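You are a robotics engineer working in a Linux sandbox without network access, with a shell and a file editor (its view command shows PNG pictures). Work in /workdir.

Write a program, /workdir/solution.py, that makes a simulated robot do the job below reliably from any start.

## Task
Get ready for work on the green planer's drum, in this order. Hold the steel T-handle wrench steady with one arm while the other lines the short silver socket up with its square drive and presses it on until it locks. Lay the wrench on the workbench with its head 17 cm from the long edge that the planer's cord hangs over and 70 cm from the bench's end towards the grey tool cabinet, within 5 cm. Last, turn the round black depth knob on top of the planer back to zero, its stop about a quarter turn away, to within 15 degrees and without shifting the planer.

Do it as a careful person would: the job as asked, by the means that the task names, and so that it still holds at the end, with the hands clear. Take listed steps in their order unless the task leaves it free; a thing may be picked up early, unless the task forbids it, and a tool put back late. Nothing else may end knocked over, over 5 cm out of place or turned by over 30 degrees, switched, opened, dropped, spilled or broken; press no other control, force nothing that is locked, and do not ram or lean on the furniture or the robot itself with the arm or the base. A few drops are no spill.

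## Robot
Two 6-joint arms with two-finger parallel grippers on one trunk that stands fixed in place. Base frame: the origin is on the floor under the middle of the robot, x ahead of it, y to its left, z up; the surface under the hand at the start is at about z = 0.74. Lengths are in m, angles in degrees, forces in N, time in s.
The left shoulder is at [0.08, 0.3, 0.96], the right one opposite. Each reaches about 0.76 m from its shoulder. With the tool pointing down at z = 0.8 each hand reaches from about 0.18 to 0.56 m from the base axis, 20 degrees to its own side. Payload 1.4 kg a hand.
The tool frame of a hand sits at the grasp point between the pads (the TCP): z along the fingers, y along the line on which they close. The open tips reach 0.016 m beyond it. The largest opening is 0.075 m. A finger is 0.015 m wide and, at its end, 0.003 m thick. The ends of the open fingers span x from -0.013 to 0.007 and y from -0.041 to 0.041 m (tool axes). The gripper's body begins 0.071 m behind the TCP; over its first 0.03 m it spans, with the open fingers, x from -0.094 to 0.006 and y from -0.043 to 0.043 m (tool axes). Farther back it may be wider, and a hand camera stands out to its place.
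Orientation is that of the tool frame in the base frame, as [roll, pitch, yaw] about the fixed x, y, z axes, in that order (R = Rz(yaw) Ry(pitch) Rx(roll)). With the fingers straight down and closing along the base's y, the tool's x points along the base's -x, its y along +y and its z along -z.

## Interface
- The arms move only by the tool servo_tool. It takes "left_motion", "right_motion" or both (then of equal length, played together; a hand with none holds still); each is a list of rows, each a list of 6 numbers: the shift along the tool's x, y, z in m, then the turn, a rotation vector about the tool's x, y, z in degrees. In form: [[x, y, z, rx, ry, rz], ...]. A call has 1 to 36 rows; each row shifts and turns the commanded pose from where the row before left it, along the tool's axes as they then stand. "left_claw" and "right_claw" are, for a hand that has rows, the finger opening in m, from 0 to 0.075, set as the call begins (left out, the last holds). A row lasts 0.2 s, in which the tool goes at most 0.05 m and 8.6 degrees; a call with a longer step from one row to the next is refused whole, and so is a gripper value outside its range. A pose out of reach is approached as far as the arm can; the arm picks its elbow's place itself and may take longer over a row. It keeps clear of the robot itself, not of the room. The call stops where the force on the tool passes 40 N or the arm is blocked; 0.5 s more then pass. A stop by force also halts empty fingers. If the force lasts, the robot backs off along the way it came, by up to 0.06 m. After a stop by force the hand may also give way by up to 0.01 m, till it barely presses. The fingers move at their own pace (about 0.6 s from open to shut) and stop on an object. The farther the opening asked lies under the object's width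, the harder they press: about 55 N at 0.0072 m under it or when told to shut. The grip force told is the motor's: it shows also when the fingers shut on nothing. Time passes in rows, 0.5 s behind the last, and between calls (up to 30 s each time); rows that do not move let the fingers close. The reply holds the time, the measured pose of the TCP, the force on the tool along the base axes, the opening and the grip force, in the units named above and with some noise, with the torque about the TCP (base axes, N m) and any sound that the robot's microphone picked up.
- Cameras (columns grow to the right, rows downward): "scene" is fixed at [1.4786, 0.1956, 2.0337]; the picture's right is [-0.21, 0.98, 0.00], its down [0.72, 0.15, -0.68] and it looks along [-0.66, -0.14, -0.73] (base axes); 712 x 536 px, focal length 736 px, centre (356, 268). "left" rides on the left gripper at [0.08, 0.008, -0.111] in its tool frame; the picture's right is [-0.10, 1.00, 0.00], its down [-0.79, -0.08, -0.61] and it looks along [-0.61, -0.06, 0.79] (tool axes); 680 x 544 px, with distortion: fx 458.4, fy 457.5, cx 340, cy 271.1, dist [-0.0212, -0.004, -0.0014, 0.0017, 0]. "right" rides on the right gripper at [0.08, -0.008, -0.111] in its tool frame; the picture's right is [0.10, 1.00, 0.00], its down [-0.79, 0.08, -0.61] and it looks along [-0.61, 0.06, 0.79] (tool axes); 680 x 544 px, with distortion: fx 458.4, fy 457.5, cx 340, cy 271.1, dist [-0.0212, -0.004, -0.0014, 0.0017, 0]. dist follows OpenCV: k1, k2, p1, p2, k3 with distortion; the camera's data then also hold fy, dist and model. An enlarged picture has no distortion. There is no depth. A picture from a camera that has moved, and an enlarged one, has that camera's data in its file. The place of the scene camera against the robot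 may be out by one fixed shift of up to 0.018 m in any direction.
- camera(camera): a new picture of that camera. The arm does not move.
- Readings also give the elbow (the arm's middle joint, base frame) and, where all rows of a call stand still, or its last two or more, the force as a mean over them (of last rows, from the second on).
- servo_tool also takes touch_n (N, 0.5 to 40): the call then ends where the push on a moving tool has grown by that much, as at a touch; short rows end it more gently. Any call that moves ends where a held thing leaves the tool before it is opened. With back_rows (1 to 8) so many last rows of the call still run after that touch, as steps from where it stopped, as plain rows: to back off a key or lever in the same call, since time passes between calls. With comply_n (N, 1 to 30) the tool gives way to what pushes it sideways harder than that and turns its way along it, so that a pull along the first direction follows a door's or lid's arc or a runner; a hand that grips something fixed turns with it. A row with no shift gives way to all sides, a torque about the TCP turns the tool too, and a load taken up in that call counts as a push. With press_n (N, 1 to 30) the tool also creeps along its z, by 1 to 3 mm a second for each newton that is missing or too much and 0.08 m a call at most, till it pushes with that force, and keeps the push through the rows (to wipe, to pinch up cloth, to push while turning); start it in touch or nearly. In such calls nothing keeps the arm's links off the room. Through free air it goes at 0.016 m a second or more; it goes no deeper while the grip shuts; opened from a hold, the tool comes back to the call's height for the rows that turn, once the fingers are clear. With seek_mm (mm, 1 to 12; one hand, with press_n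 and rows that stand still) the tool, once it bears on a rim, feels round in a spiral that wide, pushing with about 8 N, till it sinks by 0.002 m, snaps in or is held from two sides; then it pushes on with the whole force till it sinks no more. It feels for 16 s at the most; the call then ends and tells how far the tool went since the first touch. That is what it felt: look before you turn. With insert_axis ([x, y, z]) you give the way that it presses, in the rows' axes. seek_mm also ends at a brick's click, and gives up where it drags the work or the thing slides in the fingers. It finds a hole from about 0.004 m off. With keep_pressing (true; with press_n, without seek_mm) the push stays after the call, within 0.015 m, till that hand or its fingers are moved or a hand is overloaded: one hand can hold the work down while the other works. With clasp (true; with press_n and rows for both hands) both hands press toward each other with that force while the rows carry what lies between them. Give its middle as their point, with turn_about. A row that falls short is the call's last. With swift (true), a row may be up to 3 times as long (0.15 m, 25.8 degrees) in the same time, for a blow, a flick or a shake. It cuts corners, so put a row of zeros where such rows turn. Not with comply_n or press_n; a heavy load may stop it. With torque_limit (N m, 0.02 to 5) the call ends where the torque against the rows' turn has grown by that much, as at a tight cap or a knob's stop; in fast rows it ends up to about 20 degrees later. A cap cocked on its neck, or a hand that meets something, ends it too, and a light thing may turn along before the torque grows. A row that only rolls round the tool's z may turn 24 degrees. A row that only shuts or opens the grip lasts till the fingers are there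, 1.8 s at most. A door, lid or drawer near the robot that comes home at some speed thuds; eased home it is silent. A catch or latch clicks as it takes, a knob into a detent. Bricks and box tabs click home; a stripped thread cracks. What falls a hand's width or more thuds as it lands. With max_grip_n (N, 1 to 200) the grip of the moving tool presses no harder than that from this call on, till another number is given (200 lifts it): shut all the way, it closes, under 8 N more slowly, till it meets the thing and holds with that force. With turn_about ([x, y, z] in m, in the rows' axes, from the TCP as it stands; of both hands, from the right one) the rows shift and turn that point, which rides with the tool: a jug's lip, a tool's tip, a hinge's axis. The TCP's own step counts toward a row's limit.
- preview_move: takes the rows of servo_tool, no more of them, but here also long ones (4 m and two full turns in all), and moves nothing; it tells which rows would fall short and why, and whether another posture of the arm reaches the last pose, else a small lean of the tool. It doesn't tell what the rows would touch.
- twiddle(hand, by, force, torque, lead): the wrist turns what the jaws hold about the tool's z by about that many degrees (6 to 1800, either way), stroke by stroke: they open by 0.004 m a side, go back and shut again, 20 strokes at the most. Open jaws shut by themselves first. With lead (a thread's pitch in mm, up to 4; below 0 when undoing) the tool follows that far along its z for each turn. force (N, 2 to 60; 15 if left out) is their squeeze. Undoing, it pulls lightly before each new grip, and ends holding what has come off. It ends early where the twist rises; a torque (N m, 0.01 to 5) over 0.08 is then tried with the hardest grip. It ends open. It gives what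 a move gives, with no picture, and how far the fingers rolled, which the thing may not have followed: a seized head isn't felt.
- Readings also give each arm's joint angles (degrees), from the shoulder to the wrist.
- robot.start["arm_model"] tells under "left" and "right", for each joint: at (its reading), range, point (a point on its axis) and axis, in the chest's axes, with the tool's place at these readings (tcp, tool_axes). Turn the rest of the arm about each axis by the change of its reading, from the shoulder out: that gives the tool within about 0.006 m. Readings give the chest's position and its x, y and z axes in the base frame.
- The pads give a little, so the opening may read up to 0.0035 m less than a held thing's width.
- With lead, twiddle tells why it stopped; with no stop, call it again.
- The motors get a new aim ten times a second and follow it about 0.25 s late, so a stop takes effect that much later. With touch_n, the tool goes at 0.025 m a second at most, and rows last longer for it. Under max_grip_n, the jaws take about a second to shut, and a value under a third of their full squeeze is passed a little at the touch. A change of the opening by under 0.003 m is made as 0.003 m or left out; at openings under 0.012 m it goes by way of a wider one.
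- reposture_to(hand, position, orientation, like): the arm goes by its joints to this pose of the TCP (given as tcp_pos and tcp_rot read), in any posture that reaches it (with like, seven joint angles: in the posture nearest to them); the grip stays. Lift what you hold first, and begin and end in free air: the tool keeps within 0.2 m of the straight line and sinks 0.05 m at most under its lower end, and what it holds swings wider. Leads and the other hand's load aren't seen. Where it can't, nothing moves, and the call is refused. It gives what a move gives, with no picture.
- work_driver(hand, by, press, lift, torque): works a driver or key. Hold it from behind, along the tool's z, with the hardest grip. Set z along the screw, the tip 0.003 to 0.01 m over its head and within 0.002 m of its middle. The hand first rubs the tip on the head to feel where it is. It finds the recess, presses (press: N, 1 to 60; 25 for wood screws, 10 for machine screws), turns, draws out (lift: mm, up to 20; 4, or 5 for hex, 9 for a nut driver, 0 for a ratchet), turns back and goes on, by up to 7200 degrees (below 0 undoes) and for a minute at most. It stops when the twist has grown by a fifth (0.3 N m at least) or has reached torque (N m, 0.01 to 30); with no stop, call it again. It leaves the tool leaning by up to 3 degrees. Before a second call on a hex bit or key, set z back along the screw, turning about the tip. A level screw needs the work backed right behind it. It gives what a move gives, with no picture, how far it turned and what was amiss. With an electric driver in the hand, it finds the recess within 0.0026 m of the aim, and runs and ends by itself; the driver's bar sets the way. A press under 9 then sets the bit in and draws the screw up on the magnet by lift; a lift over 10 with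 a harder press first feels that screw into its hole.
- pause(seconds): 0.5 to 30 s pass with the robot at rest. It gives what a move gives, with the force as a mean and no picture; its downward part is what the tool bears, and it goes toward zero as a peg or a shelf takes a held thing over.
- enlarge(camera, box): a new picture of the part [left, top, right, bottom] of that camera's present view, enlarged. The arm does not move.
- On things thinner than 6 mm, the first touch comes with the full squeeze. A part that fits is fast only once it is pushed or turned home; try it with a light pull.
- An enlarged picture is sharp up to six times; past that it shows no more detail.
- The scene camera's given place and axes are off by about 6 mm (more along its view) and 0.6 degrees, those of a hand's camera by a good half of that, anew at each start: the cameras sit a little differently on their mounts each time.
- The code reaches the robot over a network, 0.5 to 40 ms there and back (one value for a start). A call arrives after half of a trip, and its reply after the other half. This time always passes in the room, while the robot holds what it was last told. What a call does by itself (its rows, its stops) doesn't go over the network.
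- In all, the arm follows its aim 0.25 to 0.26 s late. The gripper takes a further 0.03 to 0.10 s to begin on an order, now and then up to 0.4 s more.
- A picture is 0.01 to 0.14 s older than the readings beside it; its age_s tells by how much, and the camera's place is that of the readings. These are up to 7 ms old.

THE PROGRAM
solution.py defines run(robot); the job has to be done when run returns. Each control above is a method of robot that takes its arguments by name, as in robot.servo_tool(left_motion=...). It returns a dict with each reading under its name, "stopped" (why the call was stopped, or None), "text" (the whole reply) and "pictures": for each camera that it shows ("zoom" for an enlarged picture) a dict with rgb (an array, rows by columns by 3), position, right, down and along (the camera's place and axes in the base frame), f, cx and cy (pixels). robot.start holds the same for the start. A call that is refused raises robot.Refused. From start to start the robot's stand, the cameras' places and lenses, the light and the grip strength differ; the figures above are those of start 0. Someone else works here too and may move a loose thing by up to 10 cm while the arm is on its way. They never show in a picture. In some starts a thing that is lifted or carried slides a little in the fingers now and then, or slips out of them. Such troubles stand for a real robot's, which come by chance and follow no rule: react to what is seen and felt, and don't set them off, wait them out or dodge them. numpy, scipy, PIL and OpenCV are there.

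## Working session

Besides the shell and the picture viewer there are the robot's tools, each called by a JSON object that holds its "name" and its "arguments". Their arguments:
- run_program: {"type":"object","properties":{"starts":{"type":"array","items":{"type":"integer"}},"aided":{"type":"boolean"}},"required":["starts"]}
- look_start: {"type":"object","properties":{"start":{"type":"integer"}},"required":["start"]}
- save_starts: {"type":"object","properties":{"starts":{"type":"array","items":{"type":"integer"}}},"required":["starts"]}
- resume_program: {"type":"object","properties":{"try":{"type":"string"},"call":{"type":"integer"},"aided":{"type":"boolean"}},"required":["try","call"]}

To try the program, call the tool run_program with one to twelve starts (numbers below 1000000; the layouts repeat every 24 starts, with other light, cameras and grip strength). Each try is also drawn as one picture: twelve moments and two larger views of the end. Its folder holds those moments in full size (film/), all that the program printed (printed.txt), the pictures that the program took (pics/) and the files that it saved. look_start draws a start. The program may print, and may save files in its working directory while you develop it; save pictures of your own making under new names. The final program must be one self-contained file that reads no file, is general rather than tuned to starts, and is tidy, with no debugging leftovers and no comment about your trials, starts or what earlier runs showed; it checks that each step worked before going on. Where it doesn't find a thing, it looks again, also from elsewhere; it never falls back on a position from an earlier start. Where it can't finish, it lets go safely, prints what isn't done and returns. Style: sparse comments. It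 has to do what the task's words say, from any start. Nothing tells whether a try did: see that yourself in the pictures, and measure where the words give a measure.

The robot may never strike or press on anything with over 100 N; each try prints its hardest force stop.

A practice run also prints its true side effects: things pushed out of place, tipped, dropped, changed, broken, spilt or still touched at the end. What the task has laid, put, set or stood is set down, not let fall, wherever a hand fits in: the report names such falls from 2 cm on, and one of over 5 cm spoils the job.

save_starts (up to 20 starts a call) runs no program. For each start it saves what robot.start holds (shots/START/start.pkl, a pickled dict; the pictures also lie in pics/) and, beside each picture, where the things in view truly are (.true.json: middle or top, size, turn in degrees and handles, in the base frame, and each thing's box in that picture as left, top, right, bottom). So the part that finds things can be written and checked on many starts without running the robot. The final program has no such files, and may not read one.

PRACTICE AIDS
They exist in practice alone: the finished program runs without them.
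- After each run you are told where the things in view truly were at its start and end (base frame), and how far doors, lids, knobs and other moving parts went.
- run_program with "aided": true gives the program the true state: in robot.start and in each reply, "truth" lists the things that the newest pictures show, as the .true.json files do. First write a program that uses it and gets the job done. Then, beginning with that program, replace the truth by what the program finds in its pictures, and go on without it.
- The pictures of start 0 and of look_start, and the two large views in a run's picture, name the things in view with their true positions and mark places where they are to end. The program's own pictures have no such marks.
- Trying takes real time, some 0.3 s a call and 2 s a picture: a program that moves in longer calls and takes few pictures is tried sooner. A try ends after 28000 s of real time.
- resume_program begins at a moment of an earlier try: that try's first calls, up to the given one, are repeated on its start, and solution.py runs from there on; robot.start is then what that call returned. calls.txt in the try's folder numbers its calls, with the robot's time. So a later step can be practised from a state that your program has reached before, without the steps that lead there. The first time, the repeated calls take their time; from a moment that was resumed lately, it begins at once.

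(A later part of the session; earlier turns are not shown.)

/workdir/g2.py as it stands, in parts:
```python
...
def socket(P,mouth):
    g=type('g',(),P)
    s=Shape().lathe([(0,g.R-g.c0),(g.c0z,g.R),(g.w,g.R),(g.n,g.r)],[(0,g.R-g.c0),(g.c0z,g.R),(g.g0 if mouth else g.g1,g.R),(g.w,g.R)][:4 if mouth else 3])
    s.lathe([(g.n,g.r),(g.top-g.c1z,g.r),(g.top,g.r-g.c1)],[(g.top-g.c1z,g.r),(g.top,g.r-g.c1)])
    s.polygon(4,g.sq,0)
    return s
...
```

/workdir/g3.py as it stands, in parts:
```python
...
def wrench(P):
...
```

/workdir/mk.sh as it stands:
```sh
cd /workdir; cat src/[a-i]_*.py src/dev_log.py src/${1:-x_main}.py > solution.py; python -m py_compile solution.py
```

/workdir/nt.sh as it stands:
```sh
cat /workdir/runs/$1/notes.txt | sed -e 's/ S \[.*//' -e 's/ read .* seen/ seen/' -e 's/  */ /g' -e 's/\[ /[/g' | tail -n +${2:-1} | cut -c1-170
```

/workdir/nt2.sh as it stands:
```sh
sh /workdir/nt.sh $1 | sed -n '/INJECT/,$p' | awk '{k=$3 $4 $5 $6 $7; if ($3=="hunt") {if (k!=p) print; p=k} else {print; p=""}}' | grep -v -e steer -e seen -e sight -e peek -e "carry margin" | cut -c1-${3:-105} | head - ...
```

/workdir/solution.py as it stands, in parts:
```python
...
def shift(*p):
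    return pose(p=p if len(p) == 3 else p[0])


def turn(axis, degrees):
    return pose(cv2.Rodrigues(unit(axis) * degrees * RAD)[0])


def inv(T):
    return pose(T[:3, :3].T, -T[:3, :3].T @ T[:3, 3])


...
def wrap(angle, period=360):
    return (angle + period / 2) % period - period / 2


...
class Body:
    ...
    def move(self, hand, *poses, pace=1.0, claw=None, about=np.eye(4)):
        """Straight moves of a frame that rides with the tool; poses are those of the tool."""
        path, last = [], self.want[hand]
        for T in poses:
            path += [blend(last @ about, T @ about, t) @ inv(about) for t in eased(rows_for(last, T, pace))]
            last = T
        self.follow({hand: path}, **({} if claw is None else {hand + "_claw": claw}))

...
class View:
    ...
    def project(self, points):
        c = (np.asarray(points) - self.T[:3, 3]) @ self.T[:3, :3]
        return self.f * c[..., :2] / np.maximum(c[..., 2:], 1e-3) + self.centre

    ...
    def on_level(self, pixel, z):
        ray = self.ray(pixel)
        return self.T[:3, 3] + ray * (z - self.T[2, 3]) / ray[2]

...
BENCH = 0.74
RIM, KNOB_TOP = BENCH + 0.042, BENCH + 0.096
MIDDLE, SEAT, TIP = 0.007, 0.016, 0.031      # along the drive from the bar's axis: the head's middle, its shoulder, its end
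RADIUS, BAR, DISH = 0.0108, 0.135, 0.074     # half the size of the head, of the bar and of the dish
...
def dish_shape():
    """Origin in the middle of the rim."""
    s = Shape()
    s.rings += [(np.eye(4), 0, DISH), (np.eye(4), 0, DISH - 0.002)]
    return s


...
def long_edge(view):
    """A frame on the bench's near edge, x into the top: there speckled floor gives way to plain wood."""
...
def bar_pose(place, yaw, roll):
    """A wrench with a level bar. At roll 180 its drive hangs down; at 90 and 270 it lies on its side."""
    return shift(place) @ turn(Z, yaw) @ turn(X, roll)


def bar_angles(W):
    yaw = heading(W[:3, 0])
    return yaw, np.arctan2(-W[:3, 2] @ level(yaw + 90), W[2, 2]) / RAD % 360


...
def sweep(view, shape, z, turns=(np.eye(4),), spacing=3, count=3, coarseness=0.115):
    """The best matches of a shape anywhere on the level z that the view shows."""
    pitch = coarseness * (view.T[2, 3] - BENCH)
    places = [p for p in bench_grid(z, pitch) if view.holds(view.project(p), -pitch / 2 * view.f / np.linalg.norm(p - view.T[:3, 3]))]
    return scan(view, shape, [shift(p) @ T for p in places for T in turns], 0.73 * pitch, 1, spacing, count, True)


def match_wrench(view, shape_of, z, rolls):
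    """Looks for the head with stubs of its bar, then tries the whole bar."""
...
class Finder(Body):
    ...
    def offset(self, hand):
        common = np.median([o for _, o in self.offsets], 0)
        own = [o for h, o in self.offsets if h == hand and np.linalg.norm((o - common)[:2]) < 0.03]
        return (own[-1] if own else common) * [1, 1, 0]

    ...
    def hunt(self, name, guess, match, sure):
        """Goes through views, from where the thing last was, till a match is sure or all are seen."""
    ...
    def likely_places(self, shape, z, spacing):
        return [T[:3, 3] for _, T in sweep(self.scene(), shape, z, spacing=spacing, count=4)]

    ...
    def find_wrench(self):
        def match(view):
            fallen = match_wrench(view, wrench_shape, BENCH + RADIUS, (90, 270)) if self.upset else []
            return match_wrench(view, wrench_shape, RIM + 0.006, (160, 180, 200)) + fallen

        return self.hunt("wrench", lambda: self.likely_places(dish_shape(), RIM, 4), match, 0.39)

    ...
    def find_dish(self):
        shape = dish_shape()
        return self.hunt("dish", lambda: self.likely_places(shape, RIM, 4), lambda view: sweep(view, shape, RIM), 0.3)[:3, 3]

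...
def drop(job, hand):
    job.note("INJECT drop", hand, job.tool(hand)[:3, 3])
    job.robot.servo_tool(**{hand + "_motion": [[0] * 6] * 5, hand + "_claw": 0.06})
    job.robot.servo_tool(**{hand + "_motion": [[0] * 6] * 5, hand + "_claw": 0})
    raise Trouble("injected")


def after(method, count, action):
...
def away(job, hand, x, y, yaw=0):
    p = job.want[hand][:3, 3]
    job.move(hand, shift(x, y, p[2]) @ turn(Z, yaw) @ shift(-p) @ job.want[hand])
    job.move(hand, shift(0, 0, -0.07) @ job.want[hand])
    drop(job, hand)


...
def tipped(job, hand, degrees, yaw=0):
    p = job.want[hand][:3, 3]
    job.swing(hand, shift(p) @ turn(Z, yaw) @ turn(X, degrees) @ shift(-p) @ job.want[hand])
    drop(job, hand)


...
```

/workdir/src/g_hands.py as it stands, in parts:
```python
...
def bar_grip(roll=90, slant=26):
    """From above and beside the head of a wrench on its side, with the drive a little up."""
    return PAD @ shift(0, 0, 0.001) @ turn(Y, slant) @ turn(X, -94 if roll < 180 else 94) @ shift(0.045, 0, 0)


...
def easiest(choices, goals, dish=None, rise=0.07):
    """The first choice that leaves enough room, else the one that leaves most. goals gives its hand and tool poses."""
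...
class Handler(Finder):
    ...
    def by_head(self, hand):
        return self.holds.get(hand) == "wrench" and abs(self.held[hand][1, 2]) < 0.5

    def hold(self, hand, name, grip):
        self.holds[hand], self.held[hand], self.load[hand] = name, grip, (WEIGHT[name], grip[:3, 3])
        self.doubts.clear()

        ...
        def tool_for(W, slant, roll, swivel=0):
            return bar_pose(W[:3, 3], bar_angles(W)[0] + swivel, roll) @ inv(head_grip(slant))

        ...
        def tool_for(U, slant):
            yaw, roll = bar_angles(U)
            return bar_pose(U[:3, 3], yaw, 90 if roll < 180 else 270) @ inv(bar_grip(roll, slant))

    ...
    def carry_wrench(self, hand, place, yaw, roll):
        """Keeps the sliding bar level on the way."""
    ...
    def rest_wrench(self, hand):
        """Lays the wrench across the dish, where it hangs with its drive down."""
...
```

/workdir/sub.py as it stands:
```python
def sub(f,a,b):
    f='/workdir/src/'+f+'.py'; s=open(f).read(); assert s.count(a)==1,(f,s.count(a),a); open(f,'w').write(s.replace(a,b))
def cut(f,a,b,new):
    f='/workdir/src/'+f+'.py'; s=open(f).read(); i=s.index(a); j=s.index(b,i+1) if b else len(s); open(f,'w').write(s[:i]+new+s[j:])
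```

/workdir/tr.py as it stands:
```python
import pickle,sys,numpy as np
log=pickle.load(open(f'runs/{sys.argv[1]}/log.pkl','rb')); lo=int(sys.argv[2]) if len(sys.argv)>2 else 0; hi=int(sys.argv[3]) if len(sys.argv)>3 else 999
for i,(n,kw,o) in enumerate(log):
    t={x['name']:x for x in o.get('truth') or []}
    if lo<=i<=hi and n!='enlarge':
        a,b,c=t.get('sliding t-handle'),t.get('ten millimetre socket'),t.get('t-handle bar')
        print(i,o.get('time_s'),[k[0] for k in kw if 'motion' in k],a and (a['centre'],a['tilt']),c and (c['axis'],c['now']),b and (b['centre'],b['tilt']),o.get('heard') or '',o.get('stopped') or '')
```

{"name": "run_program", "arguments": {"starts": [0,1,3,4], "aided": true}}

```text
start 0: the program ran to its end; ended at 337 s after 160 calls; force stops 0; side effects: none; picture: runs/041_start0/film.png
truly, at the start (base frame, m): sliding t-handle middle [0.543, -0.157, 0.781], turned -45.0 degrees; workbench middle top [0.55, 0.03, 0.74], turned -90.0 degrees; planer depth knob middle [0.633, 0.222, 0.814], turned to 90.0 degrees (shut 0.0, open 240.0); ten millimetre socket middle [0.47, -0.3, 0.762], turned -90.0 degrees; try square middle [0.381, 0.384, 0.744], turned 48.0 degrees; t-handle bar middle [0.543, -0.154, 0.788], slid to -0.0 (shut 0.115, open -0.111); steel parts dish middle [0.55, -0.15, 0.761], turned -90.0 degrees; electric planer middle [0.624, 0.358, 0.813], turned -89.0 degrees; planer front shoe middle [0.633, 0.228, 0.744], slid to 0.0007 (shut 0.0, open 0.002); wax tin lid middle [0.55, -0.65, 0.767], turned -90.0 degrees; wax tin middle [0.55, -0.65, 0.755], turned -90.0 degrees; clamp bolt middle [0.698, 0.049, 0.745], turned -64.0 degrees
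truly, at the end (base frame, m): sliding t-handle middle [0.424, -0.016, 0.751], turned -5.0 degrees; workbench middle top [0.55, 0.03, 0.74], turned -90.0 degrees; planer depth knob middle [0.634, 0.221, 0.814], turned to 0.0 degrees (shut 0.0, open 240.0); try square middle [0.384, 0.386, 0.744], turned 48.0 degrees; steel parts dish middle [0.55, -0.15, 0.761], turned -90.0 degrees; electric planer middle [0.624, 0.358, 0.813], turned -89.0 degrees; planer front shoe middle [0.633, 0.227, 0.744], slid to 0.0 (shut 0.0, open 0.002); t-handle bar middle [0.422, -0.023, 0.751], slid to 0.0008 (shut 0.115, open -0.111); ten millimetre socket middle [0.426, 0.014, 0.751], turned -4.0 degrees; wax tin lid middle [0.55, -0.65, 0.767], turned -90.0 degrees; wax tin middle [0.55, -0.65, 0.755], turned -90.0 degrees
truly, parts that move: planer depth knob turns from 0 (shut) to 240 (open) degrees: 90 at the start, -0 to 90 on the way, 0 at the end; t-handle bar slides from 115 (shut) to -111 (open) mm: -0 at the start, -0 to 0.9 on the way, 0.8 at the end; planer front shoe slides from 0 (shut) to 2 (open) mm: 0.7 at the start, 0 to 0.7 on the way, 0 at the end; planer drum turns from 0 (shut) to 360 (open) degrees: 2.1 at the start, 2.1 to 3.5 on the way, 3.5 at the end; planer trigger slides from 0 (shut) to 7 (open) mm: -0 at the start, -0 to -0 on the way, -0 at the end
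FAULT after('find_socket', 2, lambda j, o: moved(j, o, 0.03, 0.09)); after('find_wrench', 1, lambda j, o: moved(j, o, 0.03, -0.04)); after('find_dial', 1, lambda j, o: moved(j, o, -0.03, 0.03))
While pressing the socket on: the hand's camera does not see what it is to take
While turning the depth knob to zero: a pose is out of reach

start 1: the program ran to its end; ended at 317 s after 151 calls; force stops 0; side effects: none; picture: runs/041_start1/film.png
truly, at the start (base frame, m): sliding t-handle middle [0.543, -0.107, 0.781], turned -45.0 degrees; workbench middle top [0.55, 0.08, 0.74], turned -90.0 degrees; planer depth knob middle [0.631, 0.272, 0.814], turned to 90.0 degrees (shut 0.0, open 240.0); ten millimetre socket middle [0.47, -0.25, 0.762], turned -90.0 degrees; try square middle [0.381, 0.434, 0.744], turned 48.0 degrees; t-handle bar middle [0.543, -0.104, 0.788], slid to -0.0 (shut 0.115, open -0.111); planer front shoe middle [0.631, 0.278, 0.744], slid to 0.0007 (shut 0.0, open 0.002); electric planer middle [0.625, 0.409, 0.813], turned -90.0 degrees; steel parts dish middle [0.55, -0.1, 0.761], turned -90.0 degrees; wax tin lid middle [0.55, -0.6, 0.767], turned -90.0 degrees; wax tin middle [0.55, -0.6, 0.755], turned -90.0 degrees; clamp bolt middle [0.698, 0.099, 0.745], turned -64.0 degrees
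truly, at the end (base frame, m): sliding t-handle middle [0.418, 0.028, 0.751], turned -5.0 degrees; workbench middle top [0.55, 0.08, 0.74], turned -90.0 degrees; planer depth knob middle [0.631, 0.272, 0.814], turned to 0.0 degrees (shut 0.0, open 240.0); try square middle [0.383, 0.435, 0.744], turned 48.0 degrees; second clamp plate middle [0.631, 0.335, 0.785], turned 90.0 degrees; ten millimetre socket middle [0.421, 0.058, 0.751], turned -5.0 degrees; planer drum middle [0.631, 0.34, 0.765], turned to 3.0 degrees (shut 0.0, open 360.0); electric planer middle [0.624, 0.409, 0.813], turned -90.0 degrees; planer front shoe middle [0.631, 0.278, 0.744], slid to 0.0 (shut 0.0, open 0.002); steel parts dish middle [0.551, -0.099, 0.761], turned -92.0 degrees; t-handle bar middle [0.415, 0.022, 0.751], slid to -0.0002 (shut 0.115, open -0.111); wax tin lid middle [0.55, -0.6, 0.767], turned -90.0 degrees; wax tin middle [0.55, -0.6, 0.755], turned -90.0 degrees; clamp bolt middle [0.698, 0.099, 0.745], turned -64.0 degrees
truly, parts that move: planer depth knob turns from 0 (shut) to 240 (open) degrees: 90 at the start, -0 to 90 on the way, 0 at the end; t-handle bar slides from 115 (shut) to -111 (open) mm: -0 at the start, -0.4 to -0 on the way, -0.2 at the end; planer front shoe slides from 0 (shut) to 2 (open) mm: 0.7 at the start, 0 to 0.7 on the way, 0 at the end; planer drum turns from 0 (shut) to 360 (open) degrees: 2.5 at the start, 2.5 to 3 on the way, 3 at the end
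FAULT after('take_head', 1, lambda j, o: away(j, 'right', 0.37, 0.0))
While pressing the socket on: injected
While pressing the socket on: the socket's mouth was not seen

start 3: the program ran to its end; ended at 339 s after 156 calls; force stops 0; side effects: none; picture: runs/041_start3/film.png
truly, at the start (base frame, m): sliding t-handle middle [0.543, -0.157, 0.781], turned -45.0 degrees; workbench middle top [0.55, 0.03, 0.74], turned -90.0 degrees; planer depth knob middle [0.633, 0.222, 0.814], turned to 90.0 degrees (shut 0.0, open 240.0); ten millimetre socket middle [0.47, -0.3, 0.762], turned -90.0 degrees; try square middle [0.381, 0.384, 0.744], turned 48.0 degrees; t-handle bar middle [0.543, -0.154, 0.788], slid to -0.0 (shut 0.115, open -0.111); steel parts dish middle [0.55, -0.15, 0.761], turned -90.0 degrees; electric planer middle [0.624, 0.358, 0.813], turned -89.0 degrees; planer front shoe middle [0.633, 0.228, 0.744], slid to 0.0007 (shut 0.0, open 0.002); wax tin lid middle [0.55, -0.65, 0.767], turned -90.0 degrees; wax tin middle [0.55, -0.65, 0.755], turned -90.0 degrees; clamp bolt middle [0.698, 0.049, 0.745], turned -64.0 degrees
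truly, at the end (base frame, m): sliding t-handle middle [0.417, -0.028, 0.751], turned -7.0 degrees; workbench middle top [0.55, 0.03, 0.74], turned -90.0 degrees; planer depth knob middle [0.633, 0.221, 0.814], turned to 0.0 degrees (shut 0.0, open 240.0); try square middle [0.384, 0.386, 0.744], turned 48.0 degrees; steel parts dish middle [0.55, -0.15, 0.761], turned -90.0 degrees; electric planer middle [0.624, 0.358, 0.813], turned -89.0 degrees; t-handle bar middle [0.414, -0.034, 0.751], slid to -0.0001 (shut 0.115, open -0.111); planer front shoe middle [0.633, 0.227, 0.744], slid to 0.0 (shut 0.0, open 0.002); ten millimetre socket middle [0.421, 0.002, 0.751], turned -7.0 degrees; wax tin lid middle [0.55, -0.65, 0.767], turned -90.0 degrees; wax tin middle [0.55, -0.65, 0.755], turned -90.0 degrees
truly, parts that move: planer depth knob turns from 0 (shut) to 240 (open) degrees: 90 at the start, -0 to 90 on the way, 0 at the end; t-handle bar slides from 115 (shut) to -111 (open) mm: -0 at the start, -0.2 to -0 on the way, -0.1 at the end; planer front shoe slides from 0 (shut) to 2 (open) mm: 0.7 at the start, 0 to 0.7 on the way, 0 at the end; planer drum turns from 0 (shut) to 360 (open) degrees: 2.3 at the start, 2.3 to 3.2 on the way, 3.2 at the end
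FAULT after('find_socket', 1, lambda j, o: moved(j, o, -0.06, 0.075)); after('find_wrench', 1, lambda j, o: moved(j, o, -0.07, 0.06)); after('find_dial', 1, lambda j, o: moved(j, o, -0.05, -0.07))
While pressing the socket on: the hand's camera does not see what it is to take
While pressing the socket on: the hand's camera does not see what it is to take
While turning the depth knob to zero: the hand's camera does not see what it is to take

start 4: the program ran to its end; ended at 278 s after 129 calls; force stops 0; side effects: none; picture: runs/041_start4/film.png
truly, at the start (base frame, m): sliding t-handle middle [0.543, -0.107, 0.781], turned -45.0 degrees; workbench middle top [0.55, 0.08, 0.74], turned -90.0 degrees; planer depth knob middle [0.631, 0.272, 0.814], turned to 90.0 degrees (shut 0.0, open 240.0); ten millimetre socket middle [0.47, -0.25, 0.762], turned -90.0 degrees; try square middle [0.381, 0.434, 0.744], turned 48.0 degrees; t-handle bar middle [0.543, -0.104, 0.788], slid to -0.0 (shut 0.115, open -0.111); planer front shoe middle [0.631, 0.278, 0.744], slid to 0.0007 (shut 0.0, open 0.002); electric planer middle [0.625, 0.409, 0.813], turned -90.0 degrees; steel parts dish middle [0.55, -0.1, 0.761], turned -90.0 degrees; wax tin lid middle [0.55, -0.6, 0.767], turned -90.0 degrees; wax tin middle [0.55, -0.6, 0.755], turned -90.0 degrees; clamp bolt middle [0.698, 0.099, 0.745], turned -64.0 degrees
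truly, at the end (base frame, m): sliding t-handle middle [0.42, 0.022, 0.751], turned -4.0 degrees; workbench middle top [0.55, 0.08, 0.74], turned -90.0 degrees; planer depth knob middle [0.631, 0.272, 0.814], turned to 0.1 degrees (shut 0.0, open 240.0); try square middle [0.383, 0.435, 0.744], turned 48.0 degrees; ten millimetre socket middle [0.422, 0.052, 0.751], turned -4.0 degrees; electric planer middle [0.624, 0.409, 0.813], turned -90.0 degrees; planer front shoe middle [0.631, 0.278, 0.744], slid to 0.0 (shut 0.0, open 0.002); steel parts dish middle [0.55, -0.1, 0.761], turned -90.0 degrees; t-handle bar middle [0.417, 0.016, 0.751], slid to 0.0 (shut 0.115, open -0.111); wax tin lid middle [0.55, -0.6, 0.767], turned -90.0 degrees; wax tin middle [0.55, -0.6, 0.755], turned -90.0 degrees; clamp bolt middle [0.698, 0.099, 0.745], turned -64.0 degrees
truly, parts that move: planer depth knob turns from 0 (shut) to 240 (open) degrees: 90 at the start, -0 to 90 on the way, 0.1 at the end; t-handle bar slides from 115 (shut) to -111 (open) mm: -0 at the start, -0 to 0.1 on the way, 0 at the end; planer front shoe slides from 0 (shut) to 2 (open) mm: 0.7 at the start, 0 to 0.7 on the way, 0 at the end; planer drum turns from 0 (shut) to 360 (open) degrees: 2.1 at the start, 2.1 to 2.5 on the way, 2.5 at the end
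FAULT after('take_head', 1, lambda j, o: away(j, 'right', 0.40, -0.3, 40))
While pressing the socket on: injected
```

```bash
cd /workdir; for r in 041_start1 041_start4; do echo == $r; sh nt.sh $r | sed -n '/INJECT/,/CHECKPOINT fitted/p' | grep -v -e steer -e seen -e sight -e "carry margin" | cut -c1-100 | head -24; done; python tr.py 041_start4 38 48 | cut -c1-150;  python tr.py 041_start1 40 48 | cut -c1-150; sh nt.sh 041_start0 | sed -n '/knob grip/,$p' | head -8 | cut -c1-100
```

```text
== 041_start1
 44 90.0 INJECT drop right [0.369 0.002 0.795]
 46 90.0 TROUBLE pressing the socket on injected
 50 106.2 CHECKPOINT wrench
 54 115.1 peek (-4 -34 38) 0.27 0.61 0.95 0.55 W [0.7 -2.7 14.7 0.1 5.3 -1.9]
 56 117.8 peek (-18 -48 34) 0.29 0.64 0.96 0.58 W [3.3 -1.8 13.4 -2.2 7.2 -1.1]
 58 120.8 peek (10 -22 34) 0.28 0.62 0.95 0.52 W [0.8 -2.6 14.9 0.3 5.9 -2. ]
 60 123.5 peek (10 -46 34) 0.27 0.64 0.95 0.53 W [5.5 -4.4 -5.8 -2. -0.5 -0.2]
 62 126.5 peek (-18 -22 34) 0.29 0.66 0.95 0.53 W [1.3 -1.7 13.2 -2.4 7.4 -1.1]
 64 129.4 peek (0 -28 40) 0.28 0.62 0.95 0.53 W [0.5 -2.6 15.1 0.1 5.8 -2.1]
 66 131.7 peek (0 -28 40) 0.29 0.61 0.95 0.54 W [1. -1.6 14. -2.3 7. -1.1]
 69 138.5 CHECKPOINT wrench
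 72 142.5 peek (-4 -34 38) 0.30 0.60 0.96 0.55 W [2. -1.6 14.4 -2.2 6.9 -1.1]
 72 142.5 peeked off -0.41 roll -25.01 link [0.1 10.3 3.7 2. 0.9 1.3]
 80 162.5 caught (-1 -1) [2.758 -0.375 -18.833 1.1 -1.014 -0.288]
 84 170.2 CHECKPOINT fitted
== 041_start4
 41 85.8 INJECT drop right [0.4 -0.302 0.8 ]
 43 85.8 TROUBLE pressing the socket on injected
 47 102.2 CHECKPOINT wrench
 51 111.2 peek (-4 -34 38) 0.30 0.77 0.96 0.45 W [-2.5 -1.8 13.8 0.6 2.9 -1.9]
 51 111.2 peeked off 0.40 roll -25.19 link [-11.4 -11.1 2.3 4.5 -1.5 2. ]
 58 130.2 caught (1 -1) [-2.577 0.093 -17.236 0.257 -1.115 0.235]
 62 138.0 CHECKPOINT fitted
38 77.5 ['r'] ([0.546, -0.105, 0.781], 174) ([0.71, -0.7, 0.0], -0.0) ([0.39, 0.301, 0.944], 39)  
39 80.0 ['r'] ([0.546, -0.105, 0.851], 174) ([0.71, -0.7, 0.0], -0.0) ([0.39, 0.301, 0.944], 39)  
40 83.5 ['r'] ([0.404, -0.299, 0.853], 172) ([1.0, -0.09, -0.04], -0.0) ([0.39, 0.301, 0.944], 39)  
41 85.8 ['r'] ([0.403, -0.299, 0.782], 172) ([1.0, -0.09, -0.04], -0.0) ([0.39, 0.301, 0.944], 39)  
42 87.7 ['r'] ([0.402, -0.295, 0.764], 180) ([1.0, -0.09, 0.0], 0.0001) ([0.39, 0.301, 0.944], 39)  
43 89.7 ['r'] ([0.403, -0.297, 0.764], 177) ([1.0, -0.09, 0.0], 0.0001) ([0.39, 0.301, 0.944], 39)  
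44 91.7 [] ([0.403, -0.297, 0.764], 177) ([1.0, -0.09, 0.0], 0.0001) ([0.39, 0.301, 0.944], 39)  
45 94.2 ['l'] ([0.403, -0.297, 0.764], 177) ([1.0, -0.09, 0.0], 0.0001) ([0.391, 0.308, 0.894], 39)  
46 100.3 ['r'] ([0.483, 0.063, 0.94], 98) ([0.98, -0.19, -0.05], 0.0001) ([0.391, 0.308, 0.894], 39)  
47 102.2 ['r'] ([0.482, 0.064, 0.943], 97) ([0.98, -0.19, -0.04], 0.0001) ([0.391, 0.308, 0.894], 39)  
48 107.2 ['l'] ([0.482, 0.064, 0.943], 97) ([0.98, -0.19, -0.04], 0.0001) ([0.488, 0.166, 0.934], 87)  
40 80.3 ['r'] ([0.543, -0.107, 0.781], 165) ([0.71, -0.71, 0.0], -0.0) ([0.392, 0.3, 0.944], 39)  
41 82.0 ['r'] ([0.546, -0.105, 0.781], 170) ([0.71, -0.7, 0.0], -0.0001) ([0.392, 0.3, 0.944], 39)  
42 84.5 ['r'] ([0.543, -0.107, 0.848], 171) ([0.71, -0.71, -0.01], -0.0001) ([0.392, 0.3, 0.944], 39)  
43 87.6 ['r'] ([0.373, 0.002, 0.848], 171) ([0.71, -0.71, -0.01], -0.0001) ([0.392, 0.3, 0.944], 39)  
44 90.0 ['r'] ([0.373, 0.003, 0.779], 170) ([0.7, -0.71, -0.01], -0.0001) ([0.392, 0.3, 0.944], 39)  
45 91.7 ['r'] ([0.376, 0.006, 0.764], 180) ([0.7, -0.71, 0.0], -0.0001) ([0.392, 0.3, 0.944], 39)  
46 93.4 ['r'] ([0.376, 0.006, 0.764], 180) ([0.7, -0.71, 0.0], -0.0001) ([0.392, 0.3, 0.944], 39)  
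47 95.4 [] ([0.376, 0.006, 0.764], 179) ([0.7, -0.71, 0.0], -0.0001) ([0.392, 0.3, 0.944], 39)  
48 97.9 ['l'] ([0.376, 0.006, 0.764], 179) ([0.7, -0.71, 0.0], -0.0001) ([0.398, 0.305, 0.893], 38)  
109 231.3 knob grip 25 25 48.00
111 240.1 spot left 0.41 [37.9 -24.4 4.7 -1.1 -3. 0. ]
111 240.1 TROUBLE turning the depth knob to zero a pose is out of reach
116 249.6 hunt depth knob 2.34 [630.7 225.4 836. -0. -0. -176. ]
117 249.6 dial 2.29 [0.631 0.226 0.836] 180.00
117 249.6 knob grip 15 32 48.00
119 253.4 spot left 0.44 [7.6 3. 4.2 -1.3 -2.9 0. ]
122 257.9 spot left 0.48 [-3.1 2.2 0.2 -1.7 -2. 0. ]
```

```bash
cd /workdir; grep -h " peek " runs/03[0479]_*/notes.txt runs/041_start[03]/notes.txt | sed 's/.*) //' | awk '{print $1}' | sort | uniq -c | awk '{printf "%s:%s ",$2,$1}'; echo;  grep -h " sight " runs/03[0479]_*/notes.txt | awk '{print $4,$5,$6}' | python -c "
import sys,numpy as np
a=np.loadtxt(sys.stdin); print(len(a),np.percentile(a,[0,2,10,50],axis=0).T)"; grep -h " spot " runs/03[049]_*/notes.txt | awk '{print $5}' | sort | head -12 | tr '\n' ' '
python - <<'EOF'
from sub import sub, cut
sub('x_fault','''    job.move(hand, shift(0, 0, -0.07) @ job.want[hand])
    drop(job, hand)
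''','''    job.move(hand, shift(0, 0, -0.02) @ job.want[hand])
    tipped(job, hand, tilt)
''')
sub('x_fault','x, y, yaw=0):','x, y, yaw, tilt):')
EOF
cat > faults.txt <<'EOF'
["after('take_head', 1, lambda j, o: away(j, 'right', 0.38, 0.03, 30, 40))",
 "after('take_head', 1, lambda j, o: away(j, 'right', 0.40, -0.3, 40, -35))"]
EOF
sh mk.sh x_fault; rm -f fault_count.txt; grep -c "yaw, tilt" solution.py
```

```text
0.49:1 0.52:3 0.53:3 0.54:1 0.55:1 0.56:4 0.57:6 0.58:2 0.59:1 0.60:1 0.61:2 0.62:1 0.63:2 
63 [[0.45   0.47   0.492  0.54  ]
 [0.47   0.4924 0.502  0.56  ]
 [0.58   0.5872 0.66   0.73  ]]
0.41 0.41 0.41 0.43 0.43 0.43 0.43 0.43 0.43 0.44 0.44 0.44 1
```

{"name": "run_program", "arguments": {"starts": [0,1], "aided": true}}

```text
start 0: the program ran to its end; ended at 505 s after 180 calls; force stops 0; side effects: none; picture: runs/042_start0/film.png
truly, at the start (base frame, m): sliding t-handle middle [0.543, -0.157, 0.781], turned -45.0 degrees; workbench middle top [0.55, 0.03, 0.74], turned -90.0 degrees; planer depth knob middle [0.633, 0.222, 0.814], turned to 90.0 degrees (shut 0.0, open 240.0); ten millimetre socket middle [0.47, -0.3, 0.762], turned -90.0 degrees; try square middle [0.381, 0.384, 0.744], turned 48.0 degrees; t-handle bar middle [0.543, -0.154, 0.788], slid to -0.0 (shut 0.115, open -0.111); steel parts dish middle [0.55, -0.15, 0.761], turned -90.0 degrees; electric planer middle [0.624, 0.358, 0.813], turned -89.0 degrees; planer front shoe middle [0.633, 0.228, 0.744], slid to 0.0007 (shut 0.0, open 0.002); wax tin lid middle [0.55, -0.65, 0.767], turned -90.0 degrees; wax tin middle [0.55, -0.65, 0.755], turned -90.0 degrees; clamp bolt middle [0.698, 0.049, 0.745], turned -64.0 degrees
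truly, at the end (base frame, m): sliding t-handle middle [0.551, -0.146, 0.786], turned -27.0 degrees; workbench middle top [0.55, 0.03, 0.74], turned -90.0 degrees; planer depth knob middle [0.634, 0.221, 0.814], turned to 89.7 degrees (shut 0.0, open 240.0); try square middle [0.384, 0.386, 0.744], turned 48.0 degrees; t-handle bar middle [0.545, -0.151, 0.788], slid to -0.0003 (shut 0.115, open -0.111); steel parts dish middle [0.55, -0.15, 0.761], turned -91.0 degrees; ten millimetre socket middle [0.412, 0.05, 0.762], turned -49.0 degrees; electric planer middle [0.624, 0.358, 0.813], turned -88.0 degrees; planer front shoe middle [0.634, 0.227, 0.744], slid to 0.0007 (shut 0.0, open 0.002); wax tin lid middle [0.55, -0.65, 0.767], turned -90.0 degrees; wax tin middle [0.55, -0.65, 0.755], turned -90.0 degrees
truly, parts that move: planer depth knob turns from 0 (shut) to 240 (open) degrees: 90 at the start, 89.7 to 90 on the way, 89.7 at the end; t-handle bar slides from 115 (shut) to -111 (open) mm: -0 at the start, -0.3 to -0 on the way, -0.3 at the end; planer front shoe slides from 0 (shut) to 2 (open) mm: 0.7 at the start, 0.7 to 0.7 on the way, 0.7 at the end; planer drum turns from 0 (shut) to 360 (open) degrees: 4.5 at the start, 4.5 to 4.5 on the way, 4.5 at the end
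FAULT after('take_head', 1, lambda j, o: away(j, 'right', 0.40, -0.3, 40, -35))
While pressing the socket on: injected
While pressing the socket on: the hand's camera does not see what it is to take
While pressing the socket on: the hand's camera does not see what it is to take
While pressing the socket on: the hand's camera does not see what it is to take
While pressing the socket on: the hand's camera does not see what it is to take
While pressing the socket on: the hand's camera does not see what it is to take
While pressing the socket on: the hand's camera does not see what it is to take
While pressing the socket on: the hand's camera does not see what it is to take
Not done: pressing the socket on; laying the wrench in its place; turning the depth knob to zero

start 1: the program ran to its end; ended at 277 s after 132 calls; force stops 0; side effects: t handle bar is still touched; socket is still touched; picture: runs/042_start1/film.png
truly, at the start (base frame, m): sliding t-handle middle [0.543, -0.107, 0.781], turned -45.0 degrees; workbench middle top [0.55, 0.08, 0.74], turned -90.0 degrees; planer depth knob middle [0.631, 0.272, 0.814], turned to 90.0 degrees (shut 0.0, open 240.0); ten millimetre socket middle [0.47, -0.25, 0.762], turned -90.0 degrees; try square middle [0.381, 0.434, 0.744], turned 48.0 degrees; t-handle bar middle [0.543, -0.104, 0.788], slid to -0.0 (shut 0.115, open -0.111); planer front shoe middle [0.631, 0.278, 0.744], slid to 0.0007 (shut 0.0, open 0.002); electric planer middle [0.625, 0.409, 0.813], turned -90.0 degrees; steel parts dish middle [0.55, -0.1, 0.761], turned -90.0 degrees; wax tin lid middle [0.55, -0.6, 0.767], turned -90.0 degrees; wax tin middle [0.55, -0.6, 0.755], turned -90.0 degrees; clamp bolt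 middle [0.698, 0.099, 0.745], turned -64.0 degrees
truly, at the end (base frame, m): sliding t-handle middle [0.543, -0.109, 0.867], turned -31.0 degrees; workbench middle top [0.55, 0.08, 0.74], turned -90.0 degrees; planer depth knob middle [0.631, 0.272, 0.814], turned to 89.9 degrees (shut 0.0, open 240.0); ten millimetre socket middle [0.389, 0.3, 0.944], turned 44.0 degrees; t-handle bar middle [0.545, -0.103, 0.865], slid to 0.0009 (shut 0.115, open -0.111); steel parts dish middle [0.55, -0.1, 0.761], turned -90.0 degrees; try square middle [0.383, 0.435, 0.744], turned 48.0 degrees; clamp bolt middle [0.698, 0.099, 0.745], turned -64.0 degrees; electric planer middle [0.625, 0.409, 0.813], turned -90.0 degrees; planer front shoe middle [0.631, 0.278, 0.744], slid to 0.0007 (shut 0.0, open 0.002); long nail middle [0.897, -0.1, 0.743], turned -90.0 degrees; long nail middle [0.897, -0.18, 0.743], turned -90.0 degrees; clamp bolt middle [0.95, 0.06, 0.75], turned -90.0 degrees
truly, parts that move: planer depth knob turns from 0 (shut) to 240 (open) degrees: 90 at the start, 89.9 to 90 on the way, 89.9 at the end; t-handle bar slides from 115 (shut) to -111 (open) mm: -0 at the start, -0 to 1 on the way, 0.9 at the end; planer front shoe slides from 0 (shut) to 2 (open) mm: 0.7 at the start, 0.7 to 0.7 on the way, 0.7 at the end
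FAULT after('take_head', 1, lambda j, o: away(j, 'right', 0.38, 0.03, 30, 40))
While pressing the socket on: injected
While pressing the socket on: no grip is in reach
While pressing the socket on: no grip is in reach
While pressing the socket on: no grip is in reach
While pressing the socket on: no grip is in reach
While pressing the socket on: no grip is in reach
While pressing the socket on: no grip is in reach
While pressing the socket on: no grip is in reach
Not done: pressing the socket on; laying the wrench in its place; turning the depth knob to zero
```

```bash
cd /workdir; for r in 042_start0 042_start1; do echo == $r; sh nt2.sh $r 26 110; done; python tr.py 042_start1 60 200 | awk '{k=$4 $5 $6 $7; if (k!=p) print; p=k}' | cut -c1-110 | head -24
```

```text
== 042_start0
 47 96.8 INJECT drop right [0.4 -0.299 0.848]
 49 96.8 TROUBLE pressing the socket on injected
 55 112.0 hunt wrench 0.46 [418.1 -299.5 750.8 5.4 124.7 124.7]
 55 112.0 bar grip right 0 26
 57 125.7 spot right 0.50 [1.2 2.9 -2.7 -1.1 -2.2 -0.9]
 59 129.2 spot right 0.53 [1.8 -0.7 -1.6 0.4 -0.4 -4.1]
 62 135.0 bar width 0.0118 [-1.6 -0.2 -2.1 -0.4 -0.2 -0.2]
 65 137.6 hunt dish 0.55 [551.9 -143.7 782. 0. 0. 0. ]
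 73 154.9 down [0.553 -0.148 0.796] -0.008395
 78 164.3 hunt wrench 0.49 [518.2 -160. 750.8 24.3 101.3 120.7]
 78 164.3 bar grip right 0 26
 80 176.7 spot right 0.21 [-13.1 43.5 33.1 -4. 0.8 -0.3]
 80 176.7 TROUBLE pressing the socket on the hand's camera does not see what it is to take
 86 187.9 hunt wrench 0.45 [518.2 -160. 750.8 24.3 101.3 120.7]
 86 187.9 bar grip right 0 26
 88 200.3 spot right 0.41 [-21.4 36.5 35.9 -8.3 -2.1 -2. ]
 90 203.9 spot right 0.51 [-0.7 -2.1 -1.1 0.6 -0.3 -0.7]
 92 208.1 bar width 0.0118 [-2.3 0.2 -1.3 -0.3 -0.4 -0.2]
 94 210.6 hunt dish 0.43 [551.3 -144.6 782. 0. 0. 0. ]
102 226.1 down [0.551 -0.149 0.793] -0.005495
107 235.6 hunt wrench 0.50 [517.3 -160.2 750.8 24.3 101.3 120.7]
107 235.6 bar grip right 0 26
109 247.7 spot right 0.21 [-13.1 44.6 32.5 -4.4 1.3 -0.6]
109 247.7 TROUBLE pressing the socket on the hand's camera does not see what it is to take
115 259.0 hunt wrench 0.49 [519.8 -156.9 750.8 29.4 122.6 102.9]
115 259.0 bar grip right 0 26
== 042_start1
 44 90.6 INJECT drop right [0.38 0.029 0.844]
 46 90.6 TROUBLE pressing the socket on injected
 52 106.0 hunt wrench 0.47 [404.7 23.6 750.8 -10.7 -122. 122. ]
 52 106.0 bar grip right 0 26
 54 120.3 spot right 0.38 [0.4 4.6 -2.1 1.3 -1.7 -3.8]
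 57 125.9 spot right 0.42 [1.3 -4. 1.4 -0.7 -0.6 1.9]
 60 131.7 bar width 0.0117 [-1.2 0.8 -1.5 -0.1 0.2 -0.1]
 63 134.2 hunt dish 0.44 [573.7 -120.3 782. 0. 0. 0. ]
 69 148.6 down [0.553 -0.103 0.805] -0.008695
 74 158.1 hunt wrench 0.45 [549.3 -112.4 750.8 -28.2 -98.4 117.2]
 74 158.1 bar grip right 0 26
 76 170.1 spot right 0.36 [-30.5 -33.5 2.7 7.5 -1.2 1.5]
 80 177.7 spot right 0.42 [-0.1 -1.6 2.6 -0.4 -0. -1.1]
 83 183.8 bar width 0.0118 [-1.1 0.3 1.4 -0.2 0. 0.3]
 85 186.3 hunt dish 0.41 [574.4 -120.8 782. 0. 0. 0. ]
 94 203.4 down [0.553 -0.103 0.787] -0.007395
 99 213.8 hunt wrench 0.45 [544. -107. 750.8 -27.4 -99. 117.9]
 99 213.8 bar grip right 0 26
101 225.4 spot right 0.37 [-30.5 -33.8 3. 7.5 -1. 1.7]
104 231.2 spot right 0.44 [-0.5 -1.1 2.6 -1.1 -0. -1.2]
106 235.6 bar width 0.0117 [-1. 0.9 -1.1 -0.2 -0.1 -0.1]
108 238.1 hunt dish 0.39 [573.7 -120.3 782. 0. 0. 0. ]
108 238.1 TROUBLE pressing the socket on no grip is in reach
111 242.8 hunt dish 0.39 [573.7 -120.3 782. 0. 0. 0. ]
111 242.8 TROUBLE pressing the socket on no grip is in reach
114 247.6 hunt dish 0.40 [574.4 -120.8 782. 0. 0. 0. ]
60 131.7 ['r'] ([0.379, 0.038, 0.751], 90) ([0.99, -0.16, 0.03], 0.0007) ([0.39, 0.3, 0.944], 39)  
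61 134.2 ['r'] ([0.379, 0.037, 0.823], 82) ([0.97, -0.16, 0.16], 0.0007) ([0.39, 0.3, 0.944], 39)  
64 138.9 ['r'] ([0.548, -0.106, 0.852], 83) ([0.84, -0.51, 0.17], 0.0006) ([0.39, 0.3, 0.944], 39)  
65 141.0 ['r'] ([0.548, -0.106, 0.809], 83) ([0.84, -0.52, 0.18], 0.0006) ([0.389, 0.3, 0.944], 39)  
66 143.0 ['r'] ([0.546, -0.106, 0.804], 83) ([0.84, -0.52, 0.17], 0.0006) ([0.39, 0.3, 0.944], 39)  
67 145.1 ['r'] ([0.548, -0.106, 0.801], 83) ([0.84, -0.52, 0.15], 0.0006) ([0.389, 0.3, 0.944], 39)  
68 146.8 ['r'] ([0.548, -0.105, 0.8], 83) ([0.84, -0.52, 0.14], 0.0007) ([0.389, 0.3, 0.944], 39)  
69 148.6 ['r'] ([0.548, -0.105, 0.798], 82) ([0.85, -0.52, 0.12], 0.0007) ([0.389, 0.3, 0.944], 39)  
70 150.3 ['r'] ([0.542, -0.11, 0.794], 80) ([0.85, -0.53, 0.07], 0.0007) ([0.389, 0.3, 0.944], 39)  
71 152.0 ['r'] ([0.548, -0.113, 0.79], 75) ([0.85, -0.53, 0.0], 0.0009) ([0.389, 0.301, 0.944], 39)  
84 186.3 ['r'] ([0.546, -0.114, 0.868], 75) ([0.85, -0.53, 0.0], 0.0009) ([0.389, 0.301, 0.944], 39)  
86 188.5 ['r'] ([0.547, -0.108, 0.86], 78) ([0.85, -0.52, 0.03], 0.0009) ([0.389, 0.301, 0.944], 39)  
87 190.7 ['r'] ([0.546, -0.107, 0.819], 77) ([0.86, -0.52, 0.02], 0.001) ([0.389, 0.301, 0.944], 39)  
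88 192.8 ['r'] ([0.546, -0.107, 0.809], 78) ([0.86, -0.52, 0.03], 0.001) ([0.389, 0.301, 0.944], 39)  
89 194.5 ['r'] ([0.546, -0.107, 0.804], 78) ([0.86, -0.52, 0.03], 0.001) ([0.389, 0.301, 0.944], 39)  
90 196.2 ['r'] ([0.545, -0.107, 0.801], 77) ([0.86, -0.52, 0.02], 0.001) ([0.389, 0.301, 0.944], 39)  
91 198.0 ['r'] ([0.546, -0.106, 0.799], 78) ([0.86, -0.52, 0.03], 0.0009) ([0.389, 0.301, 0.944], 39)  
92 199.9 ['r'] ([0.546, -0.107, 0.794], 78) ([0.86, -0.52, 0.03], 0.0009) ([0.389, 0.301, 0.944], 39)  
93 201.7 ['r'] ([0.546, -0.107, 0.791], 78) ([0.86, -0.51, 0.02], 0.0009) ([0.389, 0.301, 0.944], 39)  
94 203.4 ['r'] ([0.546, -0.106, 0.79], 78) ([0.86, -0.51, 0.01], 0.0009) ([0.389, 0.301, 0.944], 39)  
95 205.2 ['r'] ([0.543, -0.108, 0.79], 78) ([0.86, -0.51, -0.01], 0.0009) ([0.389, 0.301, 0.944], 39)  
96 207.7 ['r'] ([0.543, -0.107, 0.79], 75) ([0.86, -0.51, 0.0], 0.0009) ([0.389, 0.301, 0.944], 39)  
107 238.1 ['r'] ([0.541, -0.109, 0.864], 75) ([0.86, -0.51, 0.0], 0.0009) ([0.389, 0.301, 0.943], 39)  
109 240.3 [] ([0.541, -0.109, 0.865], 75) ([0.86, -0.51, 0.0], 0.0009) ([0.389, 0.301, 0.943], 39)  
```

```bash
cd /workdir; python - <<'EOF'
from sub import sub, cut
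cut('f_find','    def find_wrench(','    def find_fitted','''    def find_wrench(self):
        """It hangs across the dish; after a trouble it may be rolled over, or on the bench."""
        def match(view):
            for score, W in match_wrench(view, wrench_shape, RIM + 0.006, range(90, 271, 30) if self.upset else (160, 180, 200)):
                if self.upset and np.linalg.norm((W[:3, 3] - self.dish)[:2]) > DISH:
                    W[:3, 3] = view.on_level(view.project(W[:3, 3]), BENCH + (TIP if hangs(W) else RADIUS))
                yield score, W

        if self.upset:
            self.find_dish()
        return self.hunt("wrench", lambda: self.likely_places(dish_shape(), RIM, 4), match, 0.39)

''')
sub('f_find','''        return self.hunt("dish", lambda: self.likely_places(shape, RIM, 4), lambda view: sweep(view, shape, RIM), 0.3)[:3, 3]
''','''        self.dish = self.hunt("dish", lambda: self.likely_places(shape, RIM, 4), lambda view: sweep(view, shape, RIM), 0.3)[:3, 3]
''')
sub('f_find','def lying(','''def hangs(W):
    return W[2, 2] < -0.83


def lying(''')
sub('f_find','self.edge, self.end = long_edge(self.views["scene"]), None','self.edge, self.end, self.dish = long_edge(self.views["scene"]), None, None')
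sub('g_hands','self.holds, self.dish = {}, None','self.holds = {}')
sub('g_hands','''            self.dish = self.find_dish()
        self.doubts''','''            self.find_dish()
        self.doubts''')
sub('g_hands','abs(self.held[hand][1, 2]) < 0.5','np.linalg.norm(self.held[hand][:3, 3]) < 0.035')
sub('g_hands','''        self.hold(hand, "wrench", bar_grip(bar_angles(guess)[1], slant))
''','''        roll = bar_angles(seen)[1]
        self.hold(hand, "wrench", bar_grip(roll, slant) @ turn(X, roll % 180 - 90))
''')
cut('g_hands','        def tool_for(U, slant):','        self.doubts.append(W[:3, 3])\n        choices','''        def tool_for(U, slant):
            yaw, roll = bar_angles(U)
            return bar_pose(U[:3, 3], yaw, 90 if roll < 180 else 270) @ inv(bar_grip(roll, slant))

''')
sub('g_hands','"""Takes a wrench that lies on the bench by its bar; gives the hand."""','"""Takes a wrench that lies on its side by its bar; gives the hand."""')
sub('g_hands','        start[3] %= 360\n','        start[3] = yaw + wrap(start[3] - yaw)\n')
cut('g_hands','    def rest_wrench(','        self.carry_wrench(hand, place + 0.06','''    def rest_wrench(self, hand):
        """Lays the wrench across the dish, with its drive turned down as far as the grip allows."""
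        self.find_dish()
        place, roll = self.dish + self.offset(hand) + 0.014 * Z, bar_angles(self.want[hand] @ self.held[hand])[1]
        roll = 180 if self.by_head(hand) else np.clip(180, roll - 45, roll + 45)
        yaw, = easiest([(a + flip,) for a in (135, 150, 165, 180, 200) for flip in (0, 180)],
                       lambda yaw: (hand, bar_pose(place, yaw, roll) @ inv(self.held[hand])))
''')
sub('i_job','''        for _ in range(3):
            W = self.find_wrench()
            if W[2, 3] > RIM:''','''        for _ in range(4):
            W = self.find_wrench()
            if hangs(W):''')
sub('i_job','"the wrench does not stay on the dish"','"the wrench does not hang with its drive down"')
sub('h_fit','if wrench.score < 0.3 or socket.score < 0.5:','if wrench.score < 0.25 or socket.score < 0.5:')
sub('h_fit','range(-6, 7, 3))','range(-6, 7, 3))') if False else None
EOF
sed -n '/def take_bar/,/def carry/p' src/g_hands.py
sh mk.sh x_fault; rm -f fault_count.txt; grep -c "hangs(" solution.py
```

```text
    def take_bar(self, W, shape):
        """Takes a wrench that lies on its side by its bar; gives the hand."""
        def posed(hand, flip):
            return shift(self.offset(hand)) @ W @ turn(Z, flip)

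        def tool_for(U, slant):
            yaw, roll = bar_angles(U)
            return bar_pose(U[:3, 3], yaw, 90 if roll < 180 else 270) @ inv(bar_grip(roll, slant))

        self.doubts.append(W[:3, 3])
        choices = [(h, flip, s) for s in (26, 10) for h in self.free() for flip in (0, 180)]
        hand, flip, slant = easiest(choices, lambda h, flip, s: (h, tool_for(posed(h, flip), s)))
        guess = posed(hand, flip)
        self.note("bar grip", hand, flip, slant)
        self.swing(hand, tool_for(guess, slant) @ shift(0, 0, -0.07), claw=0.03)
        looks = [(reach, back, (5, 3, 3), tilts((-8, 0, 8), (-4, 0, 4))) for reach, back in ((0.05, 0.02), (0.012, 0))]
        seen = self.grasp(hand, "bar", shape, guess, lambda U: tool_for(U, slant), looks, 0.35, (0.009, 0.015))
        self.offsets.append((hand, seen[:3, 3] - W[:3, 3]))
        roll = bar_angles(seen)[1]
        self.hold(hand, "wrench", bar_grip(roll, slant) @ turn(X, roll % 180 - 90))
        self.move(hand, shift(0, 0, 0.08) @ self.want[hand], pace=0.7)
        return hand

    def carry_wrench(self, hand, place, yaw, roll):
3
```

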